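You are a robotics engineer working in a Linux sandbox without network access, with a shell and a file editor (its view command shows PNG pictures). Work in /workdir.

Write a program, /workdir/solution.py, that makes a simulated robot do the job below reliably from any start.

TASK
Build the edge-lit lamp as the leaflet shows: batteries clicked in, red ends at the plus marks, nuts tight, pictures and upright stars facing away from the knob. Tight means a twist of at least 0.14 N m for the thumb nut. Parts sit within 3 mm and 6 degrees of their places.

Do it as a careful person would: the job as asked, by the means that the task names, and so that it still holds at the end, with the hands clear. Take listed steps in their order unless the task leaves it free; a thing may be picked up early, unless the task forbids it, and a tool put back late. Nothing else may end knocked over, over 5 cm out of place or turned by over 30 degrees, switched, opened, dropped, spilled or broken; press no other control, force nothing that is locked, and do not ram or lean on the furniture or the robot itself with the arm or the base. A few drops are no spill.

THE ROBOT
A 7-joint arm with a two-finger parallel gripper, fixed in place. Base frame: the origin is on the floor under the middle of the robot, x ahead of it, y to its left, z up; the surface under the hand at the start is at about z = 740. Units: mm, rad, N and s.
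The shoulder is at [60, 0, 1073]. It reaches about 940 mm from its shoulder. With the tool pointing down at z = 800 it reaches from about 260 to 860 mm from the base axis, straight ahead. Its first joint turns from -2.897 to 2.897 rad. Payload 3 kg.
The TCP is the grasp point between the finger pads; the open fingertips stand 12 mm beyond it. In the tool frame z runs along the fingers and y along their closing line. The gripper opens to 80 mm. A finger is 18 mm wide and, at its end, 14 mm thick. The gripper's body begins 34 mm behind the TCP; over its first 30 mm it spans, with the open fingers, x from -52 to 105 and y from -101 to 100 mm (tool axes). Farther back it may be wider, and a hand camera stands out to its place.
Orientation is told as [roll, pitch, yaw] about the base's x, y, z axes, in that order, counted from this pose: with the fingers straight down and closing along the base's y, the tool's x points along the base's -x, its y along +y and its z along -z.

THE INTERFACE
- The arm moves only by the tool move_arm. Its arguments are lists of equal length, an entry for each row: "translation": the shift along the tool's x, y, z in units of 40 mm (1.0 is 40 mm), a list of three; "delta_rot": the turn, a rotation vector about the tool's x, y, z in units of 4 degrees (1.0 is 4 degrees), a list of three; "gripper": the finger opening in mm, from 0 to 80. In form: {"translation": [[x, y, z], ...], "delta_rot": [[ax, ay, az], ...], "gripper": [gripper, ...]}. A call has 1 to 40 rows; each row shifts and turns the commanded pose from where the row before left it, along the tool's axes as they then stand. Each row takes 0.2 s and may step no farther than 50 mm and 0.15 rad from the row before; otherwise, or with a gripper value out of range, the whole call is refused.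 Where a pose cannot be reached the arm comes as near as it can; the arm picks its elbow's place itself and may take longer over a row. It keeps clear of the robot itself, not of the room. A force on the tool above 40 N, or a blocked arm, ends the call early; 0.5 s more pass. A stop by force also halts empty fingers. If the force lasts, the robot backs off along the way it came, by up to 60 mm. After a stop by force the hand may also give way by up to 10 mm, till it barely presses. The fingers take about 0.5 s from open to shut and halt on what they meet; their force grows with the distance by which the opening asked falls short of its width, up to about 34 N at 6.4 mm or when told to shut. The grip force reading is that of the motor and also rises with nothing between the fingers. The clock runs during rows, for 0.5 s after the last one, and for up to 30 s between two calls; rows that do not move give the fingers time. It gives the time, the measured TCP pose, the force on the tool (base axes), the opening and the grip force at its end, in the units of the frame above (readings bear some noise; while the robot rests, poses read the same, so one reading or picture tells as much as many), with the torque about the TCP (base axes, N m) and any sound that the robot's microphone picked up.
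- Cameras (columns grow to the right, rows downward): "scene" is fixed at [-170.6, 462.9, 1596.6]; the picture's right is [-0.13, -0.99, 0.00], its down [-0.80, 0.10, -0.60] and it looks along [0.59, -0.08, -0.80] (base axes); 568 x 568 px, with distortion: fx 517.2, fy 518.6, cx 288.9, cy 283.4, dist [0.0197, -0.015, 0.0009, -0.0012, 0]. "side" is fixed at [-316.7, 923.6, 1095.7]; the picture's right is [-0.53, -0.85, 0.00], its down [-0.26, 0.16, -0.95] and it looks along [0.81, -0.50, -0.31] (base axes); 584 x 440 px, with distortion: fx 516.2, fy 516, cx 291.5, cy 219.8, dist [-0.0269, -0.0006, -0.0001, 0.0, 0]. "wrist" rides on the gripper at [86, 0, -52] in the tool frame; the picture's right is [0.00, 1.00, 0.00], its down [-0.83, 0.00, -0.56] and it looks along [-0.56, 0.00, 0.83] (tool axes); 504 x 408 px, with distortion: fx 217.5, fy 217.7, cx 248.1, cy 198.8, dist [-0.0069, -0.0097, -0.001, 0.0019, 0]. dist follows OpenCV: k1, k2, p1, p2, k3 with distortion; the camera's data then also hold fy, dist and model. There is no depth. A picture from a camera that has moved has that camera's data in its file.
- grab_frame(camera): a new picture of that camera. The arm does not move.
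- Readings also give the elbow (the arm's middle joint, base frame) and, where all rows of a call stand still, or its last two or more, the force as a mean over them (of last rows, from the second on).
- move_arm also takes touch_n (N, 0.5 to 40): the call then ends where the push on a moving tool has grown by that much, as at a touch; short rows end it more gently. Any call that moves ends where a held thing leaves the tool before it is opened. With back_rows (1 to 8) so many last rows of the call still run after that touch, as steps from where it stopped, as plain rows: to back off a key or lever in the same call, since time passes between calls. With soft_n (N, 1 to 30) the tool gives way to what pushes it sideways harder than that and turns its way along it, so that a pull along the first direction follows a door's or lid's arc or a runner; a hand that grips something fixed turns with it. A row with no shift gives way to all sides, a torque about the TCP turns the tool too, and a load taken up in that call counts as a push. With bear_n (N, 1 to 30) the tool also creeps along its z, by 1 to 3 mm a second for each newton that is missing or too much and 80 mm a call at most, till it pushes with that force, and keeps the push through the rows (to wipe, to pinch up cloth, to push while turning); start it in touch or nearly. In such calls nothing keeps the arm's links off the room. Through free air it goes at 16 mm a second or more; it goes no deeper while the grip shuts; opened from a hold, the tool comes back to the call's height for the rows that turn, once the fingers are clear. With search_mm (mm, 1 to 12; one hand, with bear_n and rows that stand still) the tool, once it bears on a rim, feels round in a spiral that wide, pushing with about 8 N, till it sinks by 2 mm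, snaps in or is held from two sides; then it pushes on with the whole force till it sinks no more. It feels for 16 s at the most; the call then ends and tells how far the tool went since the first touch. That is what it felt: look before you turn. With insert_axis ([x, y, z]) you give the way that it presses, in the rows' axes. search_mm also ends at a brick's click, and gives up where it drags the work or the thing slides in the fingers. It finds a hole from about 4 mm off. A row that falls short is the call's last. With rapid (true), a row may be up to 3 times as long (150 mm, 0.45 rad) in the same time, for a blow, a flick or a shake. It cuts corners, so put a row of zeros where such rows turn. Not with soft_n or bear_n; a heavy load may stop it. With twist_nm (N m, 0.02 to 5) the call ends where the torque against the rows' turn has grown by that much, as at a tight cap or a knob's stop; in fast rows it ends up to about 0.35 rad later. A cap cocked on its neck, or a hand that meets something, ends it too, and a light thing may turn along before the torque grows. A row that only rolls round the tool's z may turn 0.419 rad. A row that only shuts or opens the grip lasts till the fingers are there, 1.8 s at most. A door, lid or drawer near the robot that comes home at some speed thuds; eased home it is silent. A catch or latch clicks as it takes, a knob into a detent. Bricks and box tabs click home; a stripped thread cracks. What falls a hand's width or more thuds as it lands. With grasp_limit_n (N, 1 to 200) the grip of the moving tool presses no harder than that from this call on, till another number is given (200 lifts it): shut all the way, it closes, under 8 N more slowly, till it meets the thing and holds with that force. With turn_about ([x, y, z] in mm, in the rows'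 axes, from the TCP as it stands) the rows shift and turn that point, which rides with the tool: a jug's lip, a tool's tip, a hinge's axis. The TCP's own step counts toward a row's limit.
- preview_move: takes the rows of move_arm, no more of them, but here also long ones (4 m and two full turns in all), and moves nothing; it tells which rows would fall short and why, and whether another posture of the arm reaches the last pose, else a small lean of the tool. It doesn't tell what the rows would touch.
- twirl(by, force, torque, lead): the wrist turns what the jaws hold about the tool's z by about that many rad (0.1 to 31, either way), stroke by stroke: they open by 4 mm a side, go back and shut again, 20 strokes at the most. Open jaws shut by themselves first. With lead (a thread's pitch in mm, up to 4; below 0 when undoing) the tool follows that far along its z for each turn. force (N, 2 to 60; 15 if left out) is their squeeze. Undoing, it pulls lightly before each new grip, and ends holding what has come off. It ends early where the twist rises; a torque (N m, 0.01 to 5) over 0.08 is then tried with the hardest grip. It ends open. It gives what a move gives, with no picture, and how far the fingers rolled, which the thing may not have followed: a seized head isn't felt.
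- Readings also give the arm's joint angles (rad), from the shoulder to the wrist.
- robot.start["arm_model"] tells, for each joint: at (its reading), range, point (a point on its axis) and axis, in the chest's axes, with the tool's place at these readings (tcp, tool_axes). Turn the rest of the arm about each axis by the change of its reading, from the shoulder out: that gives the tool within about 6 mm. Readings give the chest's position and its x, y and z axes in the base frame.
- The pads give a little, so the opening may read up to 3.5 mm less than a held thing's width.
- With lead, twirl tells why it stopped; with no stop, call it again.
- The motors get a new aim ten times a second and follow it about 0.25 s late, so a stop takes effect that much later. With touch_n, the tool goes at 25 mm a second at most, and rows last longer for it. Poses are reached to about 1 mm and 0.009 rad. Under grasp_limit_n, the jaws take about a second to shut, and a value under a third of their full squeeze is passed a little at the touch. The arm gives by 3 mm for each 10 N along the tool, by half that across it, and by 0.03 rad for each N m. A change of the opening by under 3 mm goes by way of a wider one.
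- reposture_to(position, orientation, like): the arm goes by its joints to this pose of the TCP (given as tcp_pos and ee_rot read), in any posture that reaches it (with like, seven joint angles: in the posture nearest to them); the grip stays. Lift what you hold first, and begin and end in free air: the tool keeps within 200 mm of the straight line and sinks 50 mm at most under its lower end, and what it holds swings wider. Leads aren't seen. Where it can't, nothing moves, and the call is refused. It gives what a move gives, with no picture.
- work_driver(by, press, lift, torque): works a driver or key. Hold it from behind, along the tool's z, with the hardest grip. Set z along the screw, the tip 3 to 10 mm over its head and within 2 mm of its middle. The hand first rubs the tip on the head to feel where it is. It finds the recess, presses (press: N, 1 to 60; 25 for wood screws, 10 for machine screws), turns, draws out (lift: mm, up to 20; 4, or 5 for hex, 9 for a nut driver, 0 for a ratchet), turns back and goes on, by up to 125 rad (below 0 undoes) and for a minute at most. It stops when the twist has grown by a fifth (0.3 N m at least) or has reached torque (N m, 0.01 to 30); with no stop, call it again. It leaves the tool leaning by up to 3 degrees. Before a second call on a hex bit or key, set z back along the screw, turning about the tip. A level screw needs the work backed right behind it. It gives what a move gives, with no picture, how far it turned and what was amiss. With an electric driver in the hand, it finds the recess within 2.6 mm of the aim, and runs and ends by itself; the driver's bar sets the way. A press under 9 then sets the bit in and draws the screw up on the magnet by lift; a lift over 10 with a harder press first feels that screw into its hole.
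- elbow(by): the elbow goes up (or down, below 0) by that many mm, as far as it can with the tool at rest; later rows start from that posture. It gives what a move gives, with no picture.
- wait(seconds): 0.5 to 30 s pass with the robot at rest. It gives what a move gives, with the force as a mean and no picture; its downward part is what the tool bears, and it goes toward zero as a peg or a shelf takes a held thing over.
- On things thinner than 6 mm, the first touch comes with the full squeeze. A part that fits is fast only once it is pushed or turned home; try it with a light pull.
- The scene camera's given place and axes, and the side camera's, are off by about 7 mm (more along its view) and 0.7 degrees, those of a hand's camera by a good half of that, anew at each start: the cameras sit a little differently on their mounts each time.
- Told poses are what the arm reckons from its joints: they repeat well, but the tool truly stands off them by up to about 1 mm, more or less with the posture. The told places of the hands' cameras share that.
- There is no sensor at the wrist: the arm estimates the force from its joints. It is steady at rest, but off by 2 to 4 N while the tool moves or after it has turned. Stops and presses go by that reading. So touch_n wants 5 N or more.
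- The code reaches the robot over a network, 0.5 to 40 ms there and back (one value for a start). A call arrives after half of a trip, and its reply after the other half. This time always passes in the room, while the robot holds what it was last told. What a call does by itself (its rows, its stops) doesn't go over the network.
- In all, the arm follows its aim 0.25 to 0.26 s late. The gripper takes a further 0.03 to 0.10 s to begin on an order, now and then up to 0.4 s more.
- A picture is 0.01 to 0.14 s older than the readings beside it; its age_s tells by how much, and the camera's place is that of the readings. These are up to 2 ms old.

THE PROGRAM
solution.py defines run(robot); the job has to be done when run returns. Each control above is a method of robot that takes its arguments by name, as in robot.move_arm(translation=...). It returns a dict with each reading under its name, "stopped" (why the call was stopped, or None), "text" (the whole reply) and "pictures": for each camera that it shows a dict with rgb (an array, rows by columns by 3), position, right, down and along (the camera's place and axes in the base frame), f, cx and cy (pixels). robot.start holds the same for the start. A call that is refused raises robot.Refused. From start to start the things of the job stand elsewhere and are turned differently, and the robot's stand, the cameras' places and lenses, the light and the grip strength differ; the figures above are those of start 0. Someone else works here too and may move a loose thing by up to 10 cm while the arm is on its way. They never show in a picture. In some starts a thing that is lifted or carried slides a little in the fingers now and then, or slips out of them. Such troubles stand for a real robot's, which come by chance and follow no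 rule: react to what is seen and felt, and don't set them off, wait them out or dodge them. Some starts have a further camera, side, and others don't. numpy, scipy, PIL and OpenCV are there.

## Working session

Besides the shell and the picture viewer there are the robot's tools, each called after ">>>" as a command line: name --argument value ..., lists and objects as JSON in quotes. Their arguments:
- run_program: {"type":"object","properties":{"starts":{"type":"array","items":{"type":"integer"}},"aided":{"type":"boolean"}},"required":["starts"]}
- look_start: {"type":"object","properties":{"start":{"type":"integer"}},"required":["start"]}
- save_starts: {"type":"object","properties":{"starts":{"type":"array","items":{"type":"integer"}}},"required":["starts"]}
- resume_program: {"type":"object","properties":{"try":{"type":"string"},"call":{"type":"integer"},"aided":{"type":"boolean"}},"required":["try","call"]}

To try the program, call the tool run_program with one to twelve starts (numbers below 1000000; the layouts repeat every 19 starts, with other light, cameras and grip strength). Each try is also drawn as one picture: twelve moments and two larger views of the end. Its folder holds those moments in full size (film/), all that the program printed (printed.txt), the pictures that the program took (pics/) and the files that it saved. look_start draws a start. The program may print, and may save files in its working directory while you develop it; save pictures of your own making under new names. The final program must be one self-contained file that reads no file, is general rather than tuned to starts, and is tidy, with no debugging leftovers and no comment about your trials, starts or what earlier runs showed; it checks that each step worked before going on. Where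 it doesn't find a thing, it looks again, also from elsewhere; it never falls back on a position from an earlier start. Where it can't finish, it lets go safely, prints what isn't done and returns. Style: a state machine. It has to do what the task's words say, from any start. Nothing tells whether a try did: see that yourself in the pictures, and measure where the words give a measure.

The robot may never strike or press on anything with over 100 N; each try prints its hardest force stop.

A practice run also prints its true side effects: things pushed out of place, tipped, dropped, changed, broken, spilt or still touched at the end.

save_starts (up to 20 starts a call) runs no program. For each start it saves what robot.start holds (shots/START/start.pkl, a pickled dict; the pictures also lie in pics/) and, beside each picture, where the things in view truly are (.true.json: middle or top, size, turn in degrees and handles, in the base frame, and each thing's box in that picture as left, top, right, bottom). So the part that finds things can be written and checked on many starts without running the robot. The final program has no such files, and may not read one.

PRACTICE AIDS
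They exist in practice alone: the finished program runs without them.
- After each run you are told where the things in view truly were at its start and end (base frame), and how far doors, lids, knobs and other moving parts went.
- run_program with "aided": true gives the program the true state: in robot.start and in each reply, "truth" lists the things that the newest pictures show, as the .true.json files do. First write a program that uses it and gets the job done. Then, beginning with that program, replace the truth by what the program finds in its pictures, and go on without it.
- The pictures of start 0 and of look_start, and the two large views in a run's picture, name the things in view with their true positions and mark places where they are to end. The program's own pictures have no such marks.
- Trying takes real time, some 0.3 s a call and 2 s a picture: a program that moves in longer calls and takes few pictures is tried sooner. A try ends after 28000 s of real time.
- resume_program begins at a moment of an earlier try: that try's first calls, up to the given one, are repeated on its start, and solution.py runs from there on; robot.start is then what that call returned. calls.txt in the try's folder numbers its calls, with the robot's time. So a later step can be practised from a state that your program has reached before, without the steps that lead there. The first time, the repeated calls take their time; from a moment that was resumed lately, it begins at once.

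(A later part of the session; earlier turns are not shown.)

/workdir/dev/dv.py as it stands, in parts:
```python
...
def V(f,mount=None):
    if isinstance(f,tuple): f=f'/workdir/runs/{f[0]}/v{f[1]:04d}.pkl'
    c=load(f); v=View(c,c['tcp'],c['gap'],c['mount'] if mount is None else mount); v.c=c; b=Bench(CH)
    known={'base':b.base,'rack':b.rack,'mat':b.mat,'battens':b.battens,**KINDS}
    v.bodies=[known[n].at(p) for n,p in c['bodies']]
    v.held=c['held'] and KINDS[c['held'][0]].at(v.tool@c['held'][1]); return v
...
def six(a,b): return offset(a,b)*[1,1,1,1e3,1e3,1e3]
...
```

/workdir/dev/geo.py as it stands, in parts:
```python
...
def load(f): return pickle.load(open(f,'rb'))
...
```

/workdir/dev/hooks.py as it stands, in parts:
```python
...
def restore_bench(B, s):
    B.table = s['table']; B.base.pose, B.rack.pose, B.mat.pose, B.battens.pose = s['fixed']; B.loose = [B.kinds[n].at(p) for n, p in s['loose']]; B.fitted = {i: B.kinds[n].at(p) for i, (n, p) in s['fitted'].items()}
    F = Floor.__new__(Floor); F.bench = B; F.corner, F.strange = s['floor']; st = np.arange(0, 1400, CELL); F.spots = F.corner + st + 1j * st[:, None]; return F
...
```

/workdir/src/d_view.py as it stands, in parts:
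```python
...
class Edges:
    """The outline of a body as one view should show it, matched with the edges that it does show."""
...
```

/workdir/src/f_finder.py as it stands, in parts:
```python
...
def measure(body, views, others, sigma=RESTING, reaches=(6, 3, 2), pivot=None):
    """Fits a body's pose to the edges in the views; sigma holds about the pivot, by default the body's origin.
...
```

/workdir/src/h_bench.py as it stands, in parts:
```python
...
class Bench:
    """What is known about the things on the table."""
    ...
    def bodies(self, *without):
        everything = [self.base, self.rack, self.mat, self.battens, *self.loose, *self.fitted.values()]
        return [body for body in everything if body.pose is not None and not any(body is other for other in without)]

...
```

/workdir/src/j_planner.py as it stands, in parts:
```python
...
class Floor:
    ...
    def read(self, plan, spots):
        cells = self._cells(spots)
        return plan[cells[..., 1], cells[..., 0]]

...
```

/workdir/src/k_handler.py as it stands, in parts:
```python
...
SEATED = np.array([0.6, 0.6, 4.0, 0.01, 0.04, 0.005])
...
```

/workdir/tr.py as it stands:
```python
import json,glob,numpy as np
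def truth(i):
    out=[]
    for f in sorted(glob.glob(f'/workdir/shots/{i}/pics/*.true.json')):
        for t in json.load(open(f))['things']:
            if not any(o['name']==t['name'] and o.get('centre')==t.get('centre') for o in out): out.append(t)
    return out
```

>>> resume_program --try "012_start29" --call 123

```text
start 29: the program ran to its end; ended at 221 s after 16 calls; force stops 0; side effects: none; picture: runs/015_start29/film.png
truly, at the start (base frame, mm): lamp base middle [590.0, 570.0, 769.0], turned -63.0 degrees; green light bar middle [305.0, 610.0, 749.0], turned -51.0 degrees; pink light bar middle [415.0, 523.0, 749.0], turned 139.0 degrees; blue light bar middle [213.0, 599.0, 749.0], turned 132.0 degrees; short panel middle [656.0, 202.0, 763.0], turned -34.0 degrees; short panel middle [681.0, 238.0, 763.0], turned -34.0 degrees; long panel middle [705.0, 274.0, 763.0], turned -34.0 degrees; star panel middle [730.0, 311.0, 763.0], turned -34.0 degrees; green pane middle [755.0, 347.0, 786.0], turned -34.0 degrees; pink pane middle [780.0, 383.0, 805.0], turned -34.0 degrees; blue pane middle [805.0, 419.0, 822.0], turned -34.0 degrees; slotted deck middle [350.0, 756.0, 773.0], turned -53.0 degrees; battery middle [555.0, 394.0, 747.0], turned 117.0 degrees; battery middle [572.0, 324.0, 747.0], turned 56.0 degrees; battery middle [583.0, 189.0, 747.0], turned 131.0 degrees; thumb nut middle [403.0, 444.0, 747.0], turned -82.0 degrees
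truly, at the end (base frame, mm): lamp base middle [513.0, 519.0, 769.0], turned -43.0 degrees; green light bar middle [305.0, 610.0, 749.0], turned -51.0 degrees; pink light bar middle [504.0, 510.0, 760.0], turned -43.0 degrees; blue light bar middle [516.0, 523.0, 764.0], turned -41.0 degrees; short panel middle [656.0, 202.0, 763.0], turned -34.0 degrees; short panel middle [681.0, 238.0, 763.0], turned -34.0 degrees; long panel middle [705.0, 274.0, 763.0], turned -34.0 degrees; star panel middle [730.0, 311.0, 763.0], turned -34.0 degrees; green pane middle [755.0, 347.0, 786.0], turned -34.0 degrees; pink pane middle [780.0, 383.0, 805.0], turned -34.0 degrees; blue pane middle [805.0, 419.0, 822.0], turned -34.0 degrees; slotted deck middle [350.0, 756.0, 773.0], turned -53.0 degrees; battery middle [421.0, 388.0, 747.0], turned 0.0 degrees; battery middle [572.0, 324.0, 747.0], turned 56.0 degrees; battery middle [583.0, 189.0, 747.0], turned 131.0 degrees; thumb nut middle [403.0, 444.0, 747.0], turned -82.0 degrees
held gap 13.2 lamp [-0.6  0.2  0. ] hand y 0.2 pink [-0.4 -0.2 58.5] 0.76
14.4 gap 14.9 lamp [-0.9 -1.2 -2.7] hand y 1.0 pink [-0.  -0.2 58.2] 0.7
shut gap 13.2 lamp [-0.9 -0.7 -3.1] hand y 0.5 pink [-0.3 -0.2 52.3] 0.73
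15.4 gap 15.5 lamp [-0.7 -1.4 -3.9] hand y 1.2 pink [ 0.3 -0.2 65.9] 0.67
shut gap 13.2 lamp [-0.7 -0.8 -3.8] hand y 0.5 pink [-0.1 -0.4 50.6] 0.74
16.4 gap 16.8 lamp [-0.8 -1.6 -2.6] hand y 2.0 pink [-0.4 -0.3 41.6] 0.8
shut gap 13.2 lamp [-0.9 -0.4 -3.6] hand y 0.5 pink [ 0.3 -0.4 65.5] 0.69
lifted gap 14.2 lamp [-0.6 -1.7 -7.3] hand y 2.4 pink [-0.5 -0.2 47.6] 0.63
```

```bash
cd /workdir
cat > dev/v1.py <<'E'
exec(open('/workdir/dev/dv.py').read())
from collections import defaultdict
from multiprocessing import Pool
def one(d):
    o=[]; L=open(d+'/log.txt').read().split('\n')
    for i,l in enumerate(L):
        if l.startswith(' SEATED'):
            n=int([x for x in L[:i] if x.endswith('picture')][-1].split()[0]); 
            s=load(sorted(f for f in glob.glob(d+'/s0*.pkl') if int(f[-8:-4])>=n)[0]); B=Bench(CH); restore_bench(B,s); v=V(f'{d}/v{n:04d}.pkl')
            for k,p in B.fitted.items():
                e=Edges(v,p,B.bodies(p),2).expected
                q,sh,_=measure(p,[v],B.bodies(p),SEATED,(4,2)); o.append((p.name,d[-2:],n,k==max(B.fitted),e,round(sh,2),six(p.pose,q).round(1)))
    return o
if __name__=='__main__':
    R=sum(Pool(2).map(one,sorted(glob.glob('/workdir/runs/'+sys.argv[1]))),[]); D=defaultdict(list)
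    for r in R: D[r[0].split()[-1] if r[0]!='star panel' else r[0]].append(r)
    for k,rs in D.items():
        ok=[r for r in rs if r[4]>=25]; A=np.array([r[6] for r in ok])
        print(k,len(rs),len(ok),'exp',np.percentile([r[4] for r in rs],[5,50,95]),'share',np.percentile([r[5] for r in ok],[0,5,50]),'|d|95',np.percentile(np.abs(A),97,0))
        for r in sorted(ok,key=lambda r:r[5])[:5]: print('    ',*r)
E
OMP_NUM_THREADS=1 python dev/v1.py '012_*' | sed 's/  */ /g'
```

```text
bar 252 222 exp [ 0. 303. 318.] share [0.16 0.84 0.97] |d|95 [ 0.5 0.8 4.2 11.5 21.24 3.39]
 pink bar 25 79 False 267 0.16 [-0. 0.6 1.5 -2.8 0.2 -0. ]
 pink bar 20 236 False 302 0.8 [ 0.1 0.4 -2.1 -1.5 18.4 -1.6]
 blue bar 22 256 False 296 0.8 [ 0.2 0.1 -0.8 1.3 -3.1 -1. ]
 blue bar 22 141 False 307 0.81 [ 0.1 0.6 -0.8 6.2 1.1 0.1]
 blue bar 22 198 False 296 0.81 [ 0.1 0.1 -0.6 2. 1.8 -1.1]
battery 159 129 exp [ 0. 41. 52.] share [0.77 0.81 0.93] |d|95 [ 0.6 0.4 1.72 0.3 16.72 1. ]
 battery 23 212 False 45 0.77 [-0.4 -0.2 -0.7 0.1 -5. 1. ]
 battery 23 248 False 45 0.77 [-0.5 -0.1 -0.3 -0. -4.7 1.1]
 battery 23 193 False 45 0.78 [-0.5 -0.2 -0.4 0. -1.6 1. ]
 battery 20 255 False 40 0.8 [ -0.3 0.1 0.4 -0.2 -10.6 0.4]
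 battery 22 256 False 47 0.8 [-0.2 0.2 -1. -0.2 -0.5 0.2]
panel 87 57 exp [ 0. 211. 290.] share [0.92 0.95 0.99] |d|95 [ 0.4 0.4 2.3 4.93 11.42 2.5 ]
 right panel 19 201 True 211 0.92 [-0.2 -0.2 -0.1 2.1 -7.5 0.1]
 left panel 23 193 True 212 0.95 [ 0.2 0.3 -0.1 -1.6 2.8 0.5]
 left panel 23 212 False 212 0.95 [ 0.1 0.2 0.1 -0.7 1.5 0.2]
 left panel 23 248 False 212 0.95 [ 0.2 0.3 -0.1 -1.4 3.7 0.6]
 left panel 28 234 False 212 0.95 [ 0.1 0.1 0.1 -1.3 3.8 1.2]
star panel 15 5 exp [ 0. 0. 318.4] share [0.77 0.78 0.88] |d|95 [ 0.39 0.76 1.39 19.31 12.02 2.24]
 star panel 30 233 True 292 0.77 [ 0.2 -0.5 -0.9 4.8 -6.7 0.1]
 star panel 20 274 True 338 0.82 [-0.3 0.3 -1.3 21. 12.5 -2.4]
 star panel 22 275 True 290 0.88 [ 0.2 -0.8 -1.2 6.9 -2.5 -1.1]
 star panel 23 248 True 288 0.93 [-0.2 -0.1 -0.5 -1.2 4.7 0.3]
 star panel 28 234 True 310 0.97 [ 0.4 0.5 -1.4 3.2 -8.5 1.1]
deck 10 10 exp [549.9 646.5 660. ] share [0.9 0.9 0.94] |d|95 [0.1 0. 0.57 2.37 2.64 0.32]
 deck 23 310 False 634 0.9 [ 0. 0. 0.3 -2.2 0.2 -0. ]
 deck 23 268 True 660 0.91 [-0. 0. 0.3 -0.8 -0.5 -0. ]
 deck 23 352 False 606 0.91 [ 0. 0. 0.3 -1.9 -0.2 0. ]
 deck 23 289 False 647 0.92 [-0. 0. 0.3 -2.1 -0.3 0. ]
 deck 23 331 False 612 0.93 [-0. 0. 0.3 -1.1 -1.1 0. ]
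nut 15 15 exp [30. 31. 35.] share [0.39 0.42 0.55] |d|95 [ 0.3 0.4 0.96 0.96 11.66 0. ]
 nut 23 331 False 31 0.39 [ 0. 0. -0.9 -0. 2.1 -0. ]
 nut 23 372 False 31 0.44 [-0.2 0.3 0. -0.7 -7.6 0. ]
 nut 23 310 False 31 0.45 [-0. -0. -0.6 0.3 -1.5 -0. ]
 nut 23 331 False 31 0.47 [-0.2 0.3 0.1 -0.8 -7.9 0. ]
 nut 23 352 False 30 0.48 [-0.2 0.4 0.3 -0.8 -7.9 0. ]
pane 1 1 exp [256. 256. 256.] share [1. 1. 1.] |d|95 [ 0.1 0.4 0.6 18.9 1.6 0.8]
 blue pane 23 372 True 256 1.0 [ 0.1 0.4 0.6 -18.9 1.6 0.8]
```

```bash
cd /workdir; ls; wc -l src/*.py dev/*.py; cat build.sh
```

```text
build.sh
dev
pics
runs
shots
solution.py
src
start0
tr.py
    99 src/a_geometry.py
    97 src/b_solids.py
   102 src/c_parts.py
   202 src/d_view.py
   131 src/e_arm.py
   121 src/f_finder.py
   122 src/g_kinds.py
   112 src/h_bench.py
   133 src/i_worker.py
   163 src/j_planner.py
   215 src/k_handler.py
   212 src/l_job.py
    21 dev/base_model.py
    36 dev/cal0.py
    18 dev/col.py
    26 dev/dv.py
    17 dev/e1.py
    34 dev/e2.py
    34 dev/e3.py
    29 dev/f1.py
    19 dev/f2.py
    43 dev/geo.py
    42 dev/h1.py
    52 dev/hooks.py
    14 dev/lay.py
     9 dev/lay2.py
    71 dev/lib0.py
    19 dev/m1.py
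    50 dev/m2.py
    15 dev/m3.py
    16 dev/m4.py
    42 dev/m5.py
    12 dev/m5b.py
    14 dev/m6.py
    11 dev/m7.py
    54 dev/p1.py
    25 dev/pfit.py
    16 dev/st.py
    25 dev/t1.py
    18 dev/t2.py
    33 dev/t3.py
    20 dev/v1.py
    32 dev/x1.py
    13 dev/x2.py
  2589 total
#!/bin/bash
# build.sh FILES... -> solution.py
cd /workdir; cat "$@" > solution.py; python -c "import ast;ast.parse(open('solution.py').read())" && wc -l solution.py
```

```bash
cd /workdir; cat src/a_geometry.py src/b_solids.py src/c_parts.py
```

```text
"""Builds the edge-lit lamp in the leaflet's order, guided by the wrist camera and by touch.

Lengths are in mm and angles in rad. Poses are 4 x 4 matrices. In the lamp's own frame x runs
to the right as seen from the front, y towards the batteries, and z up from the base plate.
"""
import copy
import math
from enum import Enum, auto
from functools import lru_cache
from itertools import product

import cv2
import numpy as np

cv2.setNumThreads(1)

# ---------------------------------------------------------------------------- geometry

UP = np.array([0.0, 0.0, 1.0])
FINGERS_DOWN = np.diag([-1.0, 1.0, -1.0, 1.0])
inv = np.linalg.inv
norm = np.linalg.norm


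def shift(x=0.0, y=0.0, z=0.0):
    pose = np.eye(4)
    pose[:3, 3] = x, y, z
    return pose


def turn(x=0.0, y=0.0, z=0.0):
    """The turn by a rotation vector."""
    pose = np.eye(4)
    pose[:3, :3] = cv2.Rodrigues(np.array([x, y, z], float))[0]
    return pose


def flat(x, y, z, yaw):
    """A level pose."""
    return shift(x, y, z) @ turn(z=yaw)


def nudge(six):
    return shift(*six[:3]) @ turn(*six[3:])


def offset(a, b):
    """The shift and rotation vector that lead from pose a to pose b, in a's axes."""
    step = inv(a) @ b
    return np.r_[step[:3, 3], cv2.Rodrigues(step[:3, :3])[0].ravel()]


def apply(pose, points):
    return np.asarray(points, float) @ pose[:3, :3].T + pose[:3, 3]


def lattice(xs, ys, zs):
    return np.array(list(product(*map(np.atleast_1d, (xs, ys, zs)))), float).reshape(-1, 3)


def in_plan(points):
    """Points seen from above, as complex numbers."""
    return np.asarray(points)[..., :2] @ [1, 1j]


def yaw_of(pose):
    return math.atan2(-pose[0, 1], pose[1, 1])


def wrap(angle):
    return (angle + math.pi) % (2 * math.pi) - math.pi


def unit(vector):
    return vector / np.maximum(norm(vector, axis=-1, keepdims=True), 1e-9)


def raised(pose, height):
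    return shift(z=height) @ pose


def hand_at(point, yaw, lean=0.0):
    """A tool pose with the camera looking towards yaw; a positive lean points the fingers that way too."""
    return flat(*point, yaw) @ turn(y=-lean) @ FINGERS_DOWN


def least_squares(misfit, sigma, start=None, rounds=4, spread=0.3):
    """Robust Gauss-Newton fit of parameters that are expected within sigma of zero."""
    x = np.zeros(len(sigma)) if start is None else start.copy()
    steps = np.minimum(sigma, 1e-3)
    for _ in range(rounds):
        error = misfit(x)
        slope = np.stack([(misfit(x + step * axis) - error) / step
                          for step, axis in zip(steps, np.eye(len(x)))], 1)
        scale = max(spread, 1.5 * np.median(np.abs(error)))
        weight = 0.25 / (scale ** 2 + error ** 2) * scale ** 2 / (scale ** 2 + 0.1 * error ** 2)
        normal = slope.T @ (slope * weight[:, None]) + np.diag(sigma ** -2.0)
        x -= np.linalg.solve(normal, slope.T @ (weight * error) + x / sigma ** 2)
    return x, np.sqrt(np.diag(inv(normal)))


# ---------------------------------------------------------------------------- solid models

FAR = 40.0
# Colours relative to the table's, as red, green, blue.
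TONES = {
    "pale": (1.0, 1.0, 1.0), "print": (0.45, 0.3, 0.22), "black": (0.15, 0.15, 0.15),
    "green": (0.15, 0.6, 0.33), "pink": (0.8, 0.3, 0.52), "blue": (0.17, 0.35, 0.72),
    "red": (0.8, 0.2, 0.17), "navy": (0.17, 0.2, 0.3), "wood": (0.55, 0.36, 0.23),
    "birch": (1.0, 0.97, 0.82), "brass": (0.65, 0.46, 0.08), "slot": (0.15, 0.1, 0.07),
    "grey": (0.3, 0.32, 0.35), "steel": (0.7, 0.7, 0.72), "unknown": (math.nan,) * 3,
}


class Solid:
    """A convex prism: an outline in x and y, drawn along z and then placed."""

    def __init__(self, outline, low, high, tone, place=np.eye(4), spacing=2.5):
        outline = cv2.convexHull(np.array(outline, np.float32))[:, 0].astype(float)
        count = len(outline)
        sides = unit(np.roll(outline, -1, 0) - outline) @ [[0, -1, 0], [1, 0, 0]]
        bottom, top = (np.c_[outline, np.full(count, z)] for z in (low, high))
        self.shade, self.tone = tone, np.array(TONES[tone])
        self.corners = apply(place, np.vstack([bottom, top]))
        self.normals = np.vstack([sides, -UP, UP]) @ place[:3, :3].T
        self.levels = (self.corners @ self.normals.T).max(0)
        points, tangents, faces = [], [], []
        for i in range(count):
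            j = (i + 1) % count
            for a, b, pair in ((i, j, (i, count)), (count + i, count + j, (i, count + 1)), (j, count + j, (i, j))):
                line = self.corners[b] - self.corners[a]
                n = max(1, round(norm(line) / spacing)) if norm(line) > 0.5 else 0
                points += [self.corners[a] + line * (k + 0.5) / n for k in range(n)]
                tangents += [unit(line)] * n
                faces += [self.normals[list(pair)]] * n
        self.points, self.tangents, self.faces = np.array(points), np.array(tangents), np.array(faces)
        cap = apply(place, lattice(*(np.arange(a + 8, b - 6, 8) for a, b in zip(outline.min(0), outline.max(0))), high))
        self.cap = cap[self.distances(cap) < 0.01]

    def depths(self, eye, rays):
        """How far along each ray the solid is met; infinite for a miss."""
        towards = rays @ self.normals.T
        with np.errstate(divide="ignore", invalid="ignore"):
            reach = (self.levels - self.normals @ eye) / towards
        enter = np.where(towards < 0, reach, 0.0).max(1)
        leave = np.where(towards >= 0, reach, np.inf).min(1)
        return np.where(enter < leave, enter, np.inf)

    def placed(self, pose):
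        twin = copy.copy(self)
        twin.corners, twin.points, twin.cap = (apply(pose, p) for p in (self.corners, self.points, self.cap))
        twin.normals, twin.tangents, twin.faces = (v @ pose[:3, :3].T for v in (self.normals, self.tangents, self.faces))
        twin.levels = self.levels + twin.normals @ pose[:3, 3]
        return twin

    def distances(self, points):
        """A lower bound of each point's distance from the solid."""
        return (points @ self.normals.T - self.levels).max(1)


ALONG_X = np.array([[0, 0, 1, 0], [1, 0, 0, 0], [0, 1, 0, 0], [0, 0, 0, 1.0]])
ALONG_Y = np.array([[1, 0, 0, 0], [0, 0, -1, 0], [0, 1, 0, 0], [0, 0, 0, 1.0]])


def box(xs, ys, zs, tone, spacing=2.5):
    return Solid(list(product(xs, ys)), min(zs), max(zs), tone, spacing=spacing)


def disc(x, y, radius, zs, tone, place=np.eye(4), sides=24):
    angles = np.arange(sides) * 2 * math.pi / sides
    return Solid(np.c_[x + radius * np.cos(angles), y + radius * np.sin(angles)], *zs, tone, place)


def span(middle, half):
    return middle - half, middle + half


class Body:
    """A rigid thing made of solids, at a pose; the pose is None while it is not known."""

    def __init__(self, name, solids, pose=None):
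        self.name, self.solids, self.pose = name, solids, pose
        self.corners = np.vstack([solid.corners for solid in solids])
        points = np.vstack([self.corners] + [part for solid in solids for part in (solid.points, solid.cap)])
        self.points = points[np.unique(np.floor(points / 3), axis=0, return_index=True)[1]]

    def distance(self, points):
        """How near the points come to the body."""
        local = apply(inv(self.pose), points)
        local = local[((local > self.corners.min(0) - FAR) & (local < self.corners.max(0) + FAR)).all(1)]
        return min(solid.distances(local).min(initial=FAR) for solid in self.solids)

    def at(self, pose):
        twin = copy.copy(self)
        twin.pose = pose
        return twin


# ---------------------------------------------------------------------------- the kit

PLATE_HEIGHT = 11.0
POST_HEIGHT = 33.8
DECK_THICKNESS = 5.0
DECK_TOP = POST_HEIGHT + DECK_THICKNESS
STUD_TOP = 47.0
GROOVE_FLOOR = 11.5
ROWS = {"blue": 16.0, "pink": -12.0, "green": -40.0}
CLIPS = (-57.0, 0.0, 57.0)
CLIP_ROW, CLIP_HEIGHT = 48.0, 10.8
STUDS = [(-103.0, 78.0), (103.0, 78.0), (103.0, -78.0), (-103.0, -78.0)]
KNOB = (0.0, 52.0)
PANE_TOPS = {
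    "blue": [(-58, 138), (-40, 152), (0, 152), (35, 140), (58, 118)],
    "pink": [(-58, 62), (24, 118), (58, 85.3)],
    "green": [(-58, 80), (-25, 80), (20, 70.5), (58, 55)],
}
PANELS = {"left panel": (141, "print"), "right panel": (141, "print"),
          "long panel": (191, "print"), "star panel": (191, "birch")}
BATTEN_HEIGHT = 20.0
RACK_FLOOR = 6.0
RACK_SLOTS = {"left panel": -132.0, "right panel": -88.0, "long panel": -44.0, "star panel": 0.0,
              "green pane": 44.0, "pink pane": 88.0, "blue pane": 132.0}
FINGERTIP = 12.0


def base_solids():
    solids = [box((-110, 110), (-85, 85), (-PLATE_HEIGHT, 0), "pale", 6)]
    for (x, y) in STUDS:
        for xs, ys in (((95.9, 110), (70.9, 85)), ((90, 95.9), (79.5, 85)), ((90, 95.9), (70.9, 74.5)),
                       ((90, 99.5), (65, 70.9)), ((104.5, 110), (65, 70.9))):
            solids.append(box(np.copysign(xs, x), np.copysign(ys, y), (0, POST_HEIGHT), "black"))
        solids.append(disc(x, y, 2.5, (POST_HEIGHT, STUD_TOP), "unknown", sides=8))
    for side, (tone, y) in product((-1, 1), ROWS.items()):
        solids.append(disc(side * 74, y, 6.1, (0, 0.1), tone))
        solids.append(box((side * 60.6, side * 63.6), span(y, 10.6), (0, 5.8), "black"))
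        solids += [box((side * 42, side * 60.6), span(y + wall, 1.5), (0, 5.8), "black") for wall in (-9.1, 9.1)]
    for x, end in product(CLIPS, (-18, 18)):
        solids += [box(span(x + end, 3), span(CLIP_ROW + jaw, 1.5), (0, 11.2), "black") for jaw in (-8.9, 8.9)]
        solids.append(box(span(x + end, 3), span(CLIP_ROW, 7.4), (0, 3), "unknown"))
    solids += [box(span(x, 2), span(CLIP_ROW, 6), (0, 15), "unknown") for x in (-85.5, -28.5, 28.5, 85.5)]
    return solids


def bar_solids(tone):
    walls = [Solid([(side * 2.4, GROOVE_FLOOR), (side * 7, GROOVE_FLOOR), (side * 7, 18), (side * 5.2, 17.9)],
                   -60, 60, tone, ALONG_X) for side in (-1, 1)]
    strip = box((-58, 58), (-2.3, 2.3), (GROOVE_FLOOR, GROOVE_FLOOR + 0.3), "pale")
    return [box((-60, 60), (-7, 7), (0, GROOVE_FLOOR), tone, 1.5), *walls, strip]


def battery_solids():
    return [disc(0, 0, 7, (-24, 12.2), "navy", ALONG_X), disc(0, 0, 7, (12.2, 24), "red", ALONG_X)]


def panel_solids(length, tone):
    return [box(span(0, length / 2), (-2, 2), (0, 33), tone, 1.3)]


def deck_solids():
    solids = [box((-114, 114), (-89, 89), (0, DECK_THICKNESS), "wood"),
              disc(*KNOB, 14, (DECK_THICKNESS, 26.3), "black")]
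    face = (DECK_THICKNESS, DECK_THICKNESS + 0.05)
    solids += [box((-58.9, 58.9), span(y, 2.6), face, "slot") for y in ROWS.values()]
    return solids + [disc(x, y, 3.2, face, "unknown", sides=8) for x, y in STUDS]


def nut_solids():
    return [disc(0, 0, 10.6, (0, 11.5), "brass"), disc(0, 0, 8.7, (11.5, 14), "brass")]


def pane_solids(tone):
    return [Solid([(-58, 0), (58, 0), *PANE_TOPS[tone]], -2, 2, tone, ALONG_Y, 1.3)]


def rack_solids():
    return [box((-45, 45), (-150, 22), (-RACK_FLOOR, 12), "grey"), box((-45, 45), (22, 150), (-RACK_FLOOR, 28), "grey")]


def mat_solids():
    return [box((-32, 32), (-43, 43), (0, 5), "grey")]


@lru_cache(maxsize=None)
def fingers(gap):
    """The two fingers at an opening, in the tool's axes."""
    outlines = (((0, FINGERTIP), (13, FINGERTIP), (14.5, -5), (0, -5)),
                ((8, -5), (14.5, -5), (25, -20), (26, -36), (9, -36)))
    return Body("fingers", [Solid([(side * (gap / 2 + y), z) for y, z in outline], -9.5, 9.5, "unknown", ALONG_X)
                            for outline in outlines for side in (-1, 1)])


PALM = Body("palm", [
    Solid([(-19, -35), (19, -35), (31, -70), (31, -105), (-31, -105), (-31, -70)], -102, 102, "unknown", ALONG_Y, 4),
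    Solid([(96, -44), (114, -62), (92, -88), (30, -95), (30, -82), (74, -60)], -16, 16, "unknown", ALONG_Y, 4),
    box((-53, -25), (-22, 22), (-86, -47), "unknown", 4),
    disc(0, 0, 48, (-260, -105), "unknown", sides=12),
    box((-48, 80), (-48, 88), (-145, -105), "unknown", 8),
])
```

```bash
cd /workdir; cat src/d_view.py src/e_arm.py
```

```text
# ---------------------------------------------------------------------------- pictures

# The wrist camera's nominal pose on the tool: columns are the picture's right, down and along.
MOUNT = shift(86.3, 0.0, -52.0) @ turn(y=-0.5972) @ turn(z=math.pi / 2)
CONTRAST = 1.3 * np.eye(3) - 1.0 / 3.0
# Middle hue and half its range in degrees, range of saturation, range of value.
SHADES = {
    "green": (143, 22, (0.3, 2), (0.2, 9)), "pink": (333, 17, (0.24, 2), (0.3, 9)),
    "blue": (218, 17, (0.4, 2), (0.35, 9)), "red": (0, 14, (0.38, 2), (0.42, 9)),
    "green dot": (146, 35, (0.11, 2), (0.4, 9)), "pink dot": (333, 25, (0.14, 2), (0.45, 9)),
    "blue dot": (218, 25, (0.16, 2), (0.5, 9)), "navy": (226, 35, (0.12, 0.62), (-1, 0.66)),
    "brass": (44, 13, (0.45, 2), (0.4, 9)), "wood": (22, 12, (0.3, 0.72), (0.33, 0.95)),
    "print": (22, 22, (0.2, 2), (-1, 0.85)), "black": (0, 360, (-1, 2), (-1, 0.42)),
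    "grey": (0, 360, (-1, 0.27), (0.17, 0.62)), "pale": (0, 360, (-1, 0.17), (0.48, 9)),
    "table": (0, 360, (-1, 0.13), (0.64, 9)),
}


class View:
    """One picture with its camera, white-balanced on the table."""

    def __init__(self, picture, tool=None, gap=80.0, mount=MOUNT):
        self.focal = np.array([picture["f"], picture["fy"]], float)
        self.centre = np.array([picture["cx"], picture["cy"]], float)
        self.dist = np.array(picture["dist"], float)
        self.pose = np.eye(4)
        self.pose[:3] = np.array([picture[key] for key in ("right", "down", "along", "position")], float).T
        left, _, right = np.linalg.svd(self.pose[:3, :3])
        self.pose[:3, :3] = left @ right
        self.tool = None
        rgb = np.asarray(picture["rgb"], np.float32)
        self.clear = np.zeros(rgb.shape[:2], bool)
        self.clear[2:-2, 2:-2] = True
        if tool is not None:
            self.tool = self.pose @ inv(MOUNT)
            self.tool[:3, 3] = tool
            self.pose = self.tool @ mount
            self.clear &= ~self._hand_mask(gap)
        self.rgb = rgb / self._white(rgb[self.clear][::15])
        self._likeness = {}

    def _hand_mask(self, gap):
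        mask = np.zeros(self.clear.shape, np.uint8)
        palm = self.project(apply(self.tool, [(29, -15, -33), (29, 15, -33)]))
        mask[int(palm[:, 1].min()):] = 1
        for solid in fingers(round(gap)).solids:
            outline = np.rint(self.project(apply(self.tool, solid.corners))).astype(np.int32)
            cv2.fillConvexPoly(mask, cv2.convexHull(outline), 1)
        return cv2.dilate(mask, np.ones((9, 9), np.uint8)) > 0

    @staticmethod
    def _white(pixels):
        pixels = pixels[np.ptp(pixels, axis=1) < 0.3 * pixels.max(1)]
        level = pixels.sum(1)
        low, high = np.percentile(level, [60, 90])
        return np.median(pixels[(level >= low) & (level <= high)], axis=0).astype(np.float32)

    def pixels(self, local):
        """Where points given in the camera's axes show."""
        x, y = np.moveaxis(np.clip(local[..., :2] / np.maximum(local[..., 2:], 1e-3), -1.8, 1.8), -1, 0)
        k1, k2, p1, p2, k3 = self.dist
        r = x * x + y * y
        gain = 1 + r * (k1 + r * (k2 + r * k3))
        bent = np.stack([x * gain + 2 * p1 * x * y + p2 * (r + 2 * x * x),
                         y * gain + 2 * p2 * x * y + p1 * (r + 2 * y * y)], -1)
        return bent * self.focal + self.centre

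    def project(self, points):
        return self.pixels(apply(inv(self.pose), points))

    def rays(self, pixels):
        ideal = (pixels - self.centre) / self.focal
        for _ in range(3):
            ideal = ideal + (pixels - self.pixels(np.c_[ideal, np.ones(len(ideal))])) / self.focal
        return unit(np.c_[ideal, np.ones(len(ideal))]) @ self.pose[:3, :3].T

    def ground(self, pixels, height):
        """Where the pixels' rays meet a level plane."""
        rays = self.rays(np.asarray(pixels, float).reshape(-1, 2))
        return self.pose[:3, 3] + rays * ((height - self.pose[2, 3]) / np.minimum(rays[:, 2:], -1e-3))

    def _read(self, picture, pixels):
        columns, rows = np.moveaxis(np.rint(np.clip(pixels, 0, np.array(picture.shape[::-1]) - 1)).astype(int), -1, 0)
        return picture[rows, columns]

    def shows(self, pixels):
        return self._read(self.clear, pixels)

    def colours(self, pixels):
        grid = pixels.reshape(len(pixels), -1, 2).astype(np.float32)
        taken = cv2.remap(self.rgb, grid, None, cv2.INTER_CUBIC, borderMode=cv2.BORDER_REPLICATE)
        return taken.reshape(*pixels.shape[:-1], 3)

    def likeness(self, shade):
        """How much each pixel looks like a shade, from 0 to 1."""
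        if shade not in self._likeness:
            hue, saturation, value = cv2.split(cv2.cvtColor(cv2.GaussianBlur(self.rgb, (0, 0), 0.6), cv2.COLOR_RGB2HSV))
            middle, half, saturations, values = SHADES[shade]
            inside = [(half - np.abs((hue - middle + 180) % 360 - 180)) / 8,
                      (saturation - saturations[0]) / 0.1, (saturations[1] - saturation) / 0.1,
                      (value - values[0]) / 0.1, (values[1] - value) / 0.1]
            self._likeness[shade] = np.clip(np.min(inside, axis=0) + 0.5, 0, 1)
        return self._likeness[shade]

    def probe(self, shade, points, unseen=0.5):
        """The likeness at points of the room; a shade may begin with "not "."""
        pixels = self.project(points)
        found = self._read(self.likeness(shade.removeprefix("not ")), pixels)
        return np.where(self.shows(pixels), 1 - found if shade.startswith("not ") else found, unseen)

    def tones(self, pixels, bodies):
        """The colour that the models predict at each pixel, and the solid that gives it."""
        rays = self.rays(pixels)
        nearest = np.full(len(pixels), np.inf)
        tones = np.ones((len(pixels), 3))
        owners = np.zeros(len(pixels), np.int64)
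        for body in bodies:
            to_camera = inv(self.pose) @ body.pose
            eye, local = inv(to_camera)[:3, 3], rays @ body.pose[:3, :3]
            for solid in body.solids:
                corners = apply(to_camera, solid.corners)
                if corners[:, 2].min() > 5:
                    outline = self.pixels(corners)
                    near = np.flatnonzero(((pixels > outline.min(0) - 3) & (pixels < outline.max(0) + 3)).all(1))
                else:
                    near = np.arange(len(pixels) if corners[:, 2].max() > 0 else 0)
                if len(near):
                    depth = solid.depths(eye, local[near])
                    first = depth < nearest[near]
                    hit = near[first]
                    nearest[hit], tones[hit], owners[hit] = depth[first], solid.tone, id(solid)
        return tones, owners


class Edges:
    """The outline of a body as one view should show it, matched with the edges that it does show."""

    def __init__(self, view, body, others, reach, most=900):
        self.view = view
        self.points, self.normals, self.found = np.zeros((0, 3)), np.zeros((0, 2)), np.zeros((0, 2))
        self.expected = 0
        points, tangents, outward, owners = self._outline(view, body)
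        where = view.project(apply(body.pose, points))
        along = view.project(apply(body.pose, points + 0.2 * tangents)) - where
        normals = unit(along) @ [[0, 1.0], [-1.0, 0]]
        normals *= np.sign(((view.project(apply(body.pose, points + 0.2 * outward)) - where) * normals).sum(1))[:, None]
        keep = np.flatnonzero(view.shows(where) & (norm(along, axis=1) > 0.02))
        keep = keep[::len(keep) // (3 * most) + 1]
        if not len(keep):
            return
        points, where, normals, owners = points[keep], where[keep], normals[keep], owners[keep]
        probes = where + np.array([-0.1, -1.5, 0.3, 2.5])[:, None, None] * normals
        tones, met = view.tones(probes.reshape(-1, 2), [body, *others])
        tones = tones.reshape(4, -1, 3)
        contrast = (tones[0] - tones[2]) @ CONTRAST
        keep = ((met[:len(points)] == owners) & (norm(contrast, axis=1) > 0.1)
                & (norm(tones[1] - tones[0], axis=1) < 0.1) & (norm(tones[3] - tones[2], axis=1) < 0.3))
        self.expected = int(keep.sum())
        if self.expected:
            self._search(points[keep], where[keep], normals[keep], contrast[keep], reach)

    @staticmethod
    def _outline(view, body):
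        eye = apply(inv(body.pose), view.pose[:3, 3])
        parts = []
        for solid in body.solids:
            facing = np.einsum("nkj,nj->nk", solid.faces, eye - solid.points) > 0
            rim = (facing[:, 0] != facing[:, 1]) & np.isfinite(solid.tone[0])
            parts.append((solid.points[rim], solid.tangents[rim], solid.faces[rim].sum(1),
                          np.full(rim.sum(), id(solid))))
        return [np.concatenate(column) for column in zip(*parts)]

    def _search(self, points, where, normals, contrast, reach):
        steps = np.arange(-reach - 2, reach + 2.1, 0.5)
        across = normals @ [[0, 1.0], [-1.0, 0]]
        line = where[:, None] + steps[:, None] * normals[:, None]
        colours = sum(self.view.colours(line + side * across[:, None]) for side in (-0.8, 0.0, 0.8)) / 3
        weights = contrast @ CONTRAST / (contrast ** 2).sum(1)[:, None]
        fall, light_fall = (self._fall(np.einsum("nsc,nc->ns", values, weights))
                            for values in (colours, np.maximum(colours, 0) ** 2.2))
        steps = steps[2:-2]
        inner = fall[:, 2:-2]
        peak = (inner >= fall[:, 1:-3]) & (inner > fall[:, 3:-1]) & (inner > 0.2)
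        score = peak * np.minimum(inner, 0.9) * (1 - 0.45 * (steps[2:-2] / reach) ** 2)
        best, rows = score.argmax(1) + 2, np.arange(len(points))
        # Lenses blur the light itself, so the edge is placed on linear values.
        best += np.argmax([light_fall[rows, best + k] for k in (-1, 0, 1)], 0) - 1
        before, top, after = (light_fall[rows, best + k] for k in (-1, 0, 1))
        slide = steps[best] + np.clip(0.25 * (after - before) / np.maximum(2 * top - before - after, 1e-6), -0.4, 0.4)
        good = score.max(1) > 0
        self.points, self.normals = points[good], normals[good]
        self.found = (where + slide[:, None] * normals)[good]

    @staticmethod
    def _fall(profile):
        return profile[:, :-4] + profile[:, 1:-3] - profile[:, 3:-1] - profile[:, 4:]

    def misfit(self, to_camera):
        """Signed pixel distances of the model's edge points from the edges found."""
        return ((self.view.pixels(apply(to_camera, self.points)) - self.found) * self.normals).sum(1)


# ---------------------------------------------------------------------------- the arm

ROW_TIME = 0.2
FULL_STRETCH = 713.0


class Setback(Exception):
    """A step did not work and has to be tried anew."""


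class Chain:
    """The arm's seven joints."""

    def __init__(self, start):
        model, chest = start["arm_model"], np.array(start["chest position"])
        self.rest, self.limits = np.array(model["at"]), np.array(model["range"])
        self.points, self.axes = np.array(model["point"]) + chest, unit(np.array(model["axis"]))
        self.tool = shift(*(model["tcp"] + chest))
        self.tool[:3, :3] = np.array(model["tool_axes"]).T
        self.shoulder = self.points[1]
        wrist = apply(inv(self.tool), self.points[5])
        self.wrist_back, self.wrist_aside = -wrist[2], norm(wrist[:2])

    def forward(self, joints):
        """The tool's pose, and a point on each joint's axis with that axis."""
        pose, points, axes = np.eye(4), [], []
        for point, axis, angle in zip(self.points, self.axes, joints - self.rest):
            points.append(apply(pose, point))
            axes.append(pose[:3, :3] @ axis)
            step = turn(*axis * angle)
            step[:3, 3] = point - step[:3, :3] @ point
            pose = pose @ step
        return pose @ self.tool, np.array(points), np.array(axes)

    def stretch(self, pose):
        """The least distance of the wrist from the shoulder with the tool at this pose."""
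        shoulder = apply(inv(pose), self.shoulder)
        return math.hypot(shoulder[2] + self.wrist_back, norm(shoulder[:2]) - self.wrist_aside)

    def bearing(self, point):
        return math.atan2(point[1] - self.shoulder[1], point[0] - self.shoulder[0])

    def distance(self, points):
        return norm(np.asarray(points)[..., :2] - self.shoulder[:2], axis=-1)

    def around(self, bearing, distance, height):
        return np.array([*(self.shoulder[:2] + distance * np.array([math.cos(bearing), math.sin(bearing)])), height])

    def solve(self, pose):
        """Joint angles for a pose with the elbow up, or None."""
        bearing, (low, high) = self.bearing(pose[:3, 3]), self.limits.T
        middle = (low[6] + high[6]) / 2
        joints = np.array([bearing, 0.6, 0, 1.6, 0, 0.9, middle + wrap(bearing - yaw_of(pose) - middle)])
        for count in range(60):
            now, points, axes = self.forward(joints)
            error = np.r_[(pose - now)[:3, 3] / 300, cv2.Rodrigues(pose[:3, :3] @ now[:3, :3].T)[0].ravel()]
            if count > 12 and norm(error) < 1e-3:
                return joints if (joints > low + 0.1).all() and (joints < high - 0.1).all() else None
            slope = np.vstack([np.cross(axes, now[:3, 3] - points).T / 300, axes.T])
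            inverse = slope.T @ inv(slope @ slope.T + 1e-4 * np.eye(6))
            upright = -0.4 * joints * (np.arange(7) == 2) * (count < 12)
            step = inverse @ (error - slope @ upright) + upright
            joints = joints + step * min(1.0, 0.4 / max(np.abs(step).max(), 1e-9))
        return None


class Arm:
    """Moves in terms of poses. The aim is the pose last asked for, the pose is the one measured."""

    def __init__(self, robot):
        self.robot, self.chain = robot, Chain(robot.start)
        self.opening = robot.start["finger_gap"]
        self._read(robot.start)

    def _read(self, reply, aim=None):
        roll, pitch, yaw = reply["ee_rot"]
        self.pose = shift(*reply["tcp_pos"]) @ turn(z=yaw) @ turn(y=pitch) @ turn(x=roll) @ FINGERS_DOWN
        self.gap, self.joints = reply["finger_gap"], np.array(reply["joint angles"])
        self.stopped, self.heard = reply["stopped"], str(reply.get("heard"))
        self.aim = self.pose if aim is None or self.stopped else aim
        return not self.stopped

    def _rows(self, poses, **options):
        for first in range(0, len(poses), 40):
            batch = poses[first:first + 40]
            rows = np.array([offset(a, b) for a, b in zip([self.aim, *batch], batch)])
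            reply = self.robot.move_arm(translation=(rows[:, :3] / 40).tolist(),
                                        delta_rot=(np.degrees(rows[:, 3:]) / 4).tolist(),
                                        gripper=[float(np.clip(self.opening, 0, 80))] * len(rows), **options)
            if not self._read(reply, batch[-1]):
                return False
        return True

    def move(self, *goals, speed=150.0, rest=0, **options):
        """Goes through the poses in straight lines; false if the move was stopped."""
        poses = []
        for start, goal in zip([self.aim, *goals], goals):
            way = offset(start, goal)
            count = max(1, math.ceil(norm(way[:3]) / (speed * ROW_TIME)), math.ceil(norm(way[3:]) / 0.12))
            poses += [start @ nudge(way * (i + 1) / count) for i in range(count)]
        return self._rows(poses + poses[-1:] * rest, **options)

    def feel(self, step, speed=9.0, touch_n=8.0):
        """Shifts the tool until it touches something; true if it went all the way."""
        start, way = self.aim, unit(step)
        if self.move(shift(*step) @ start, speed=speed, touch_n=touch_n):
            return True
        if norm(offset(start, self.pose)[3:]) < 0.02:
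            self.aim = shift(*way * ((self.pose - start)[:3, 3] @ way)) @ start
        return False

    def swing(self, goal, joints):
        """Goes to a pose by the joints."""
        upright = goal @ FINGERS_DOWN
        angles = [math.atan2(upright[2, 1], upright[2, 2]), -math.asin(upright[2, 0]),
                  math.atan2(upright[1, 0], upright[0, 0])]
        return self._read(self.robot.reposture_to(position=goal[:3, 3].tolist(), orientation=angles,
                                                  like=joints.tolist()), goal)

    def grip(self, opening, force=200.0):
        self.opening = opening
        self._rows([self.aim] * 2, grasp_limit_n=force)

    def twirl(self, **options):
        self._read(self.robot.twirl(**options))
        self.opening = self.gap

    def picture(self, camera):
        return self.robot.grab_frame(camera=camera)["pictures"][camera]
```

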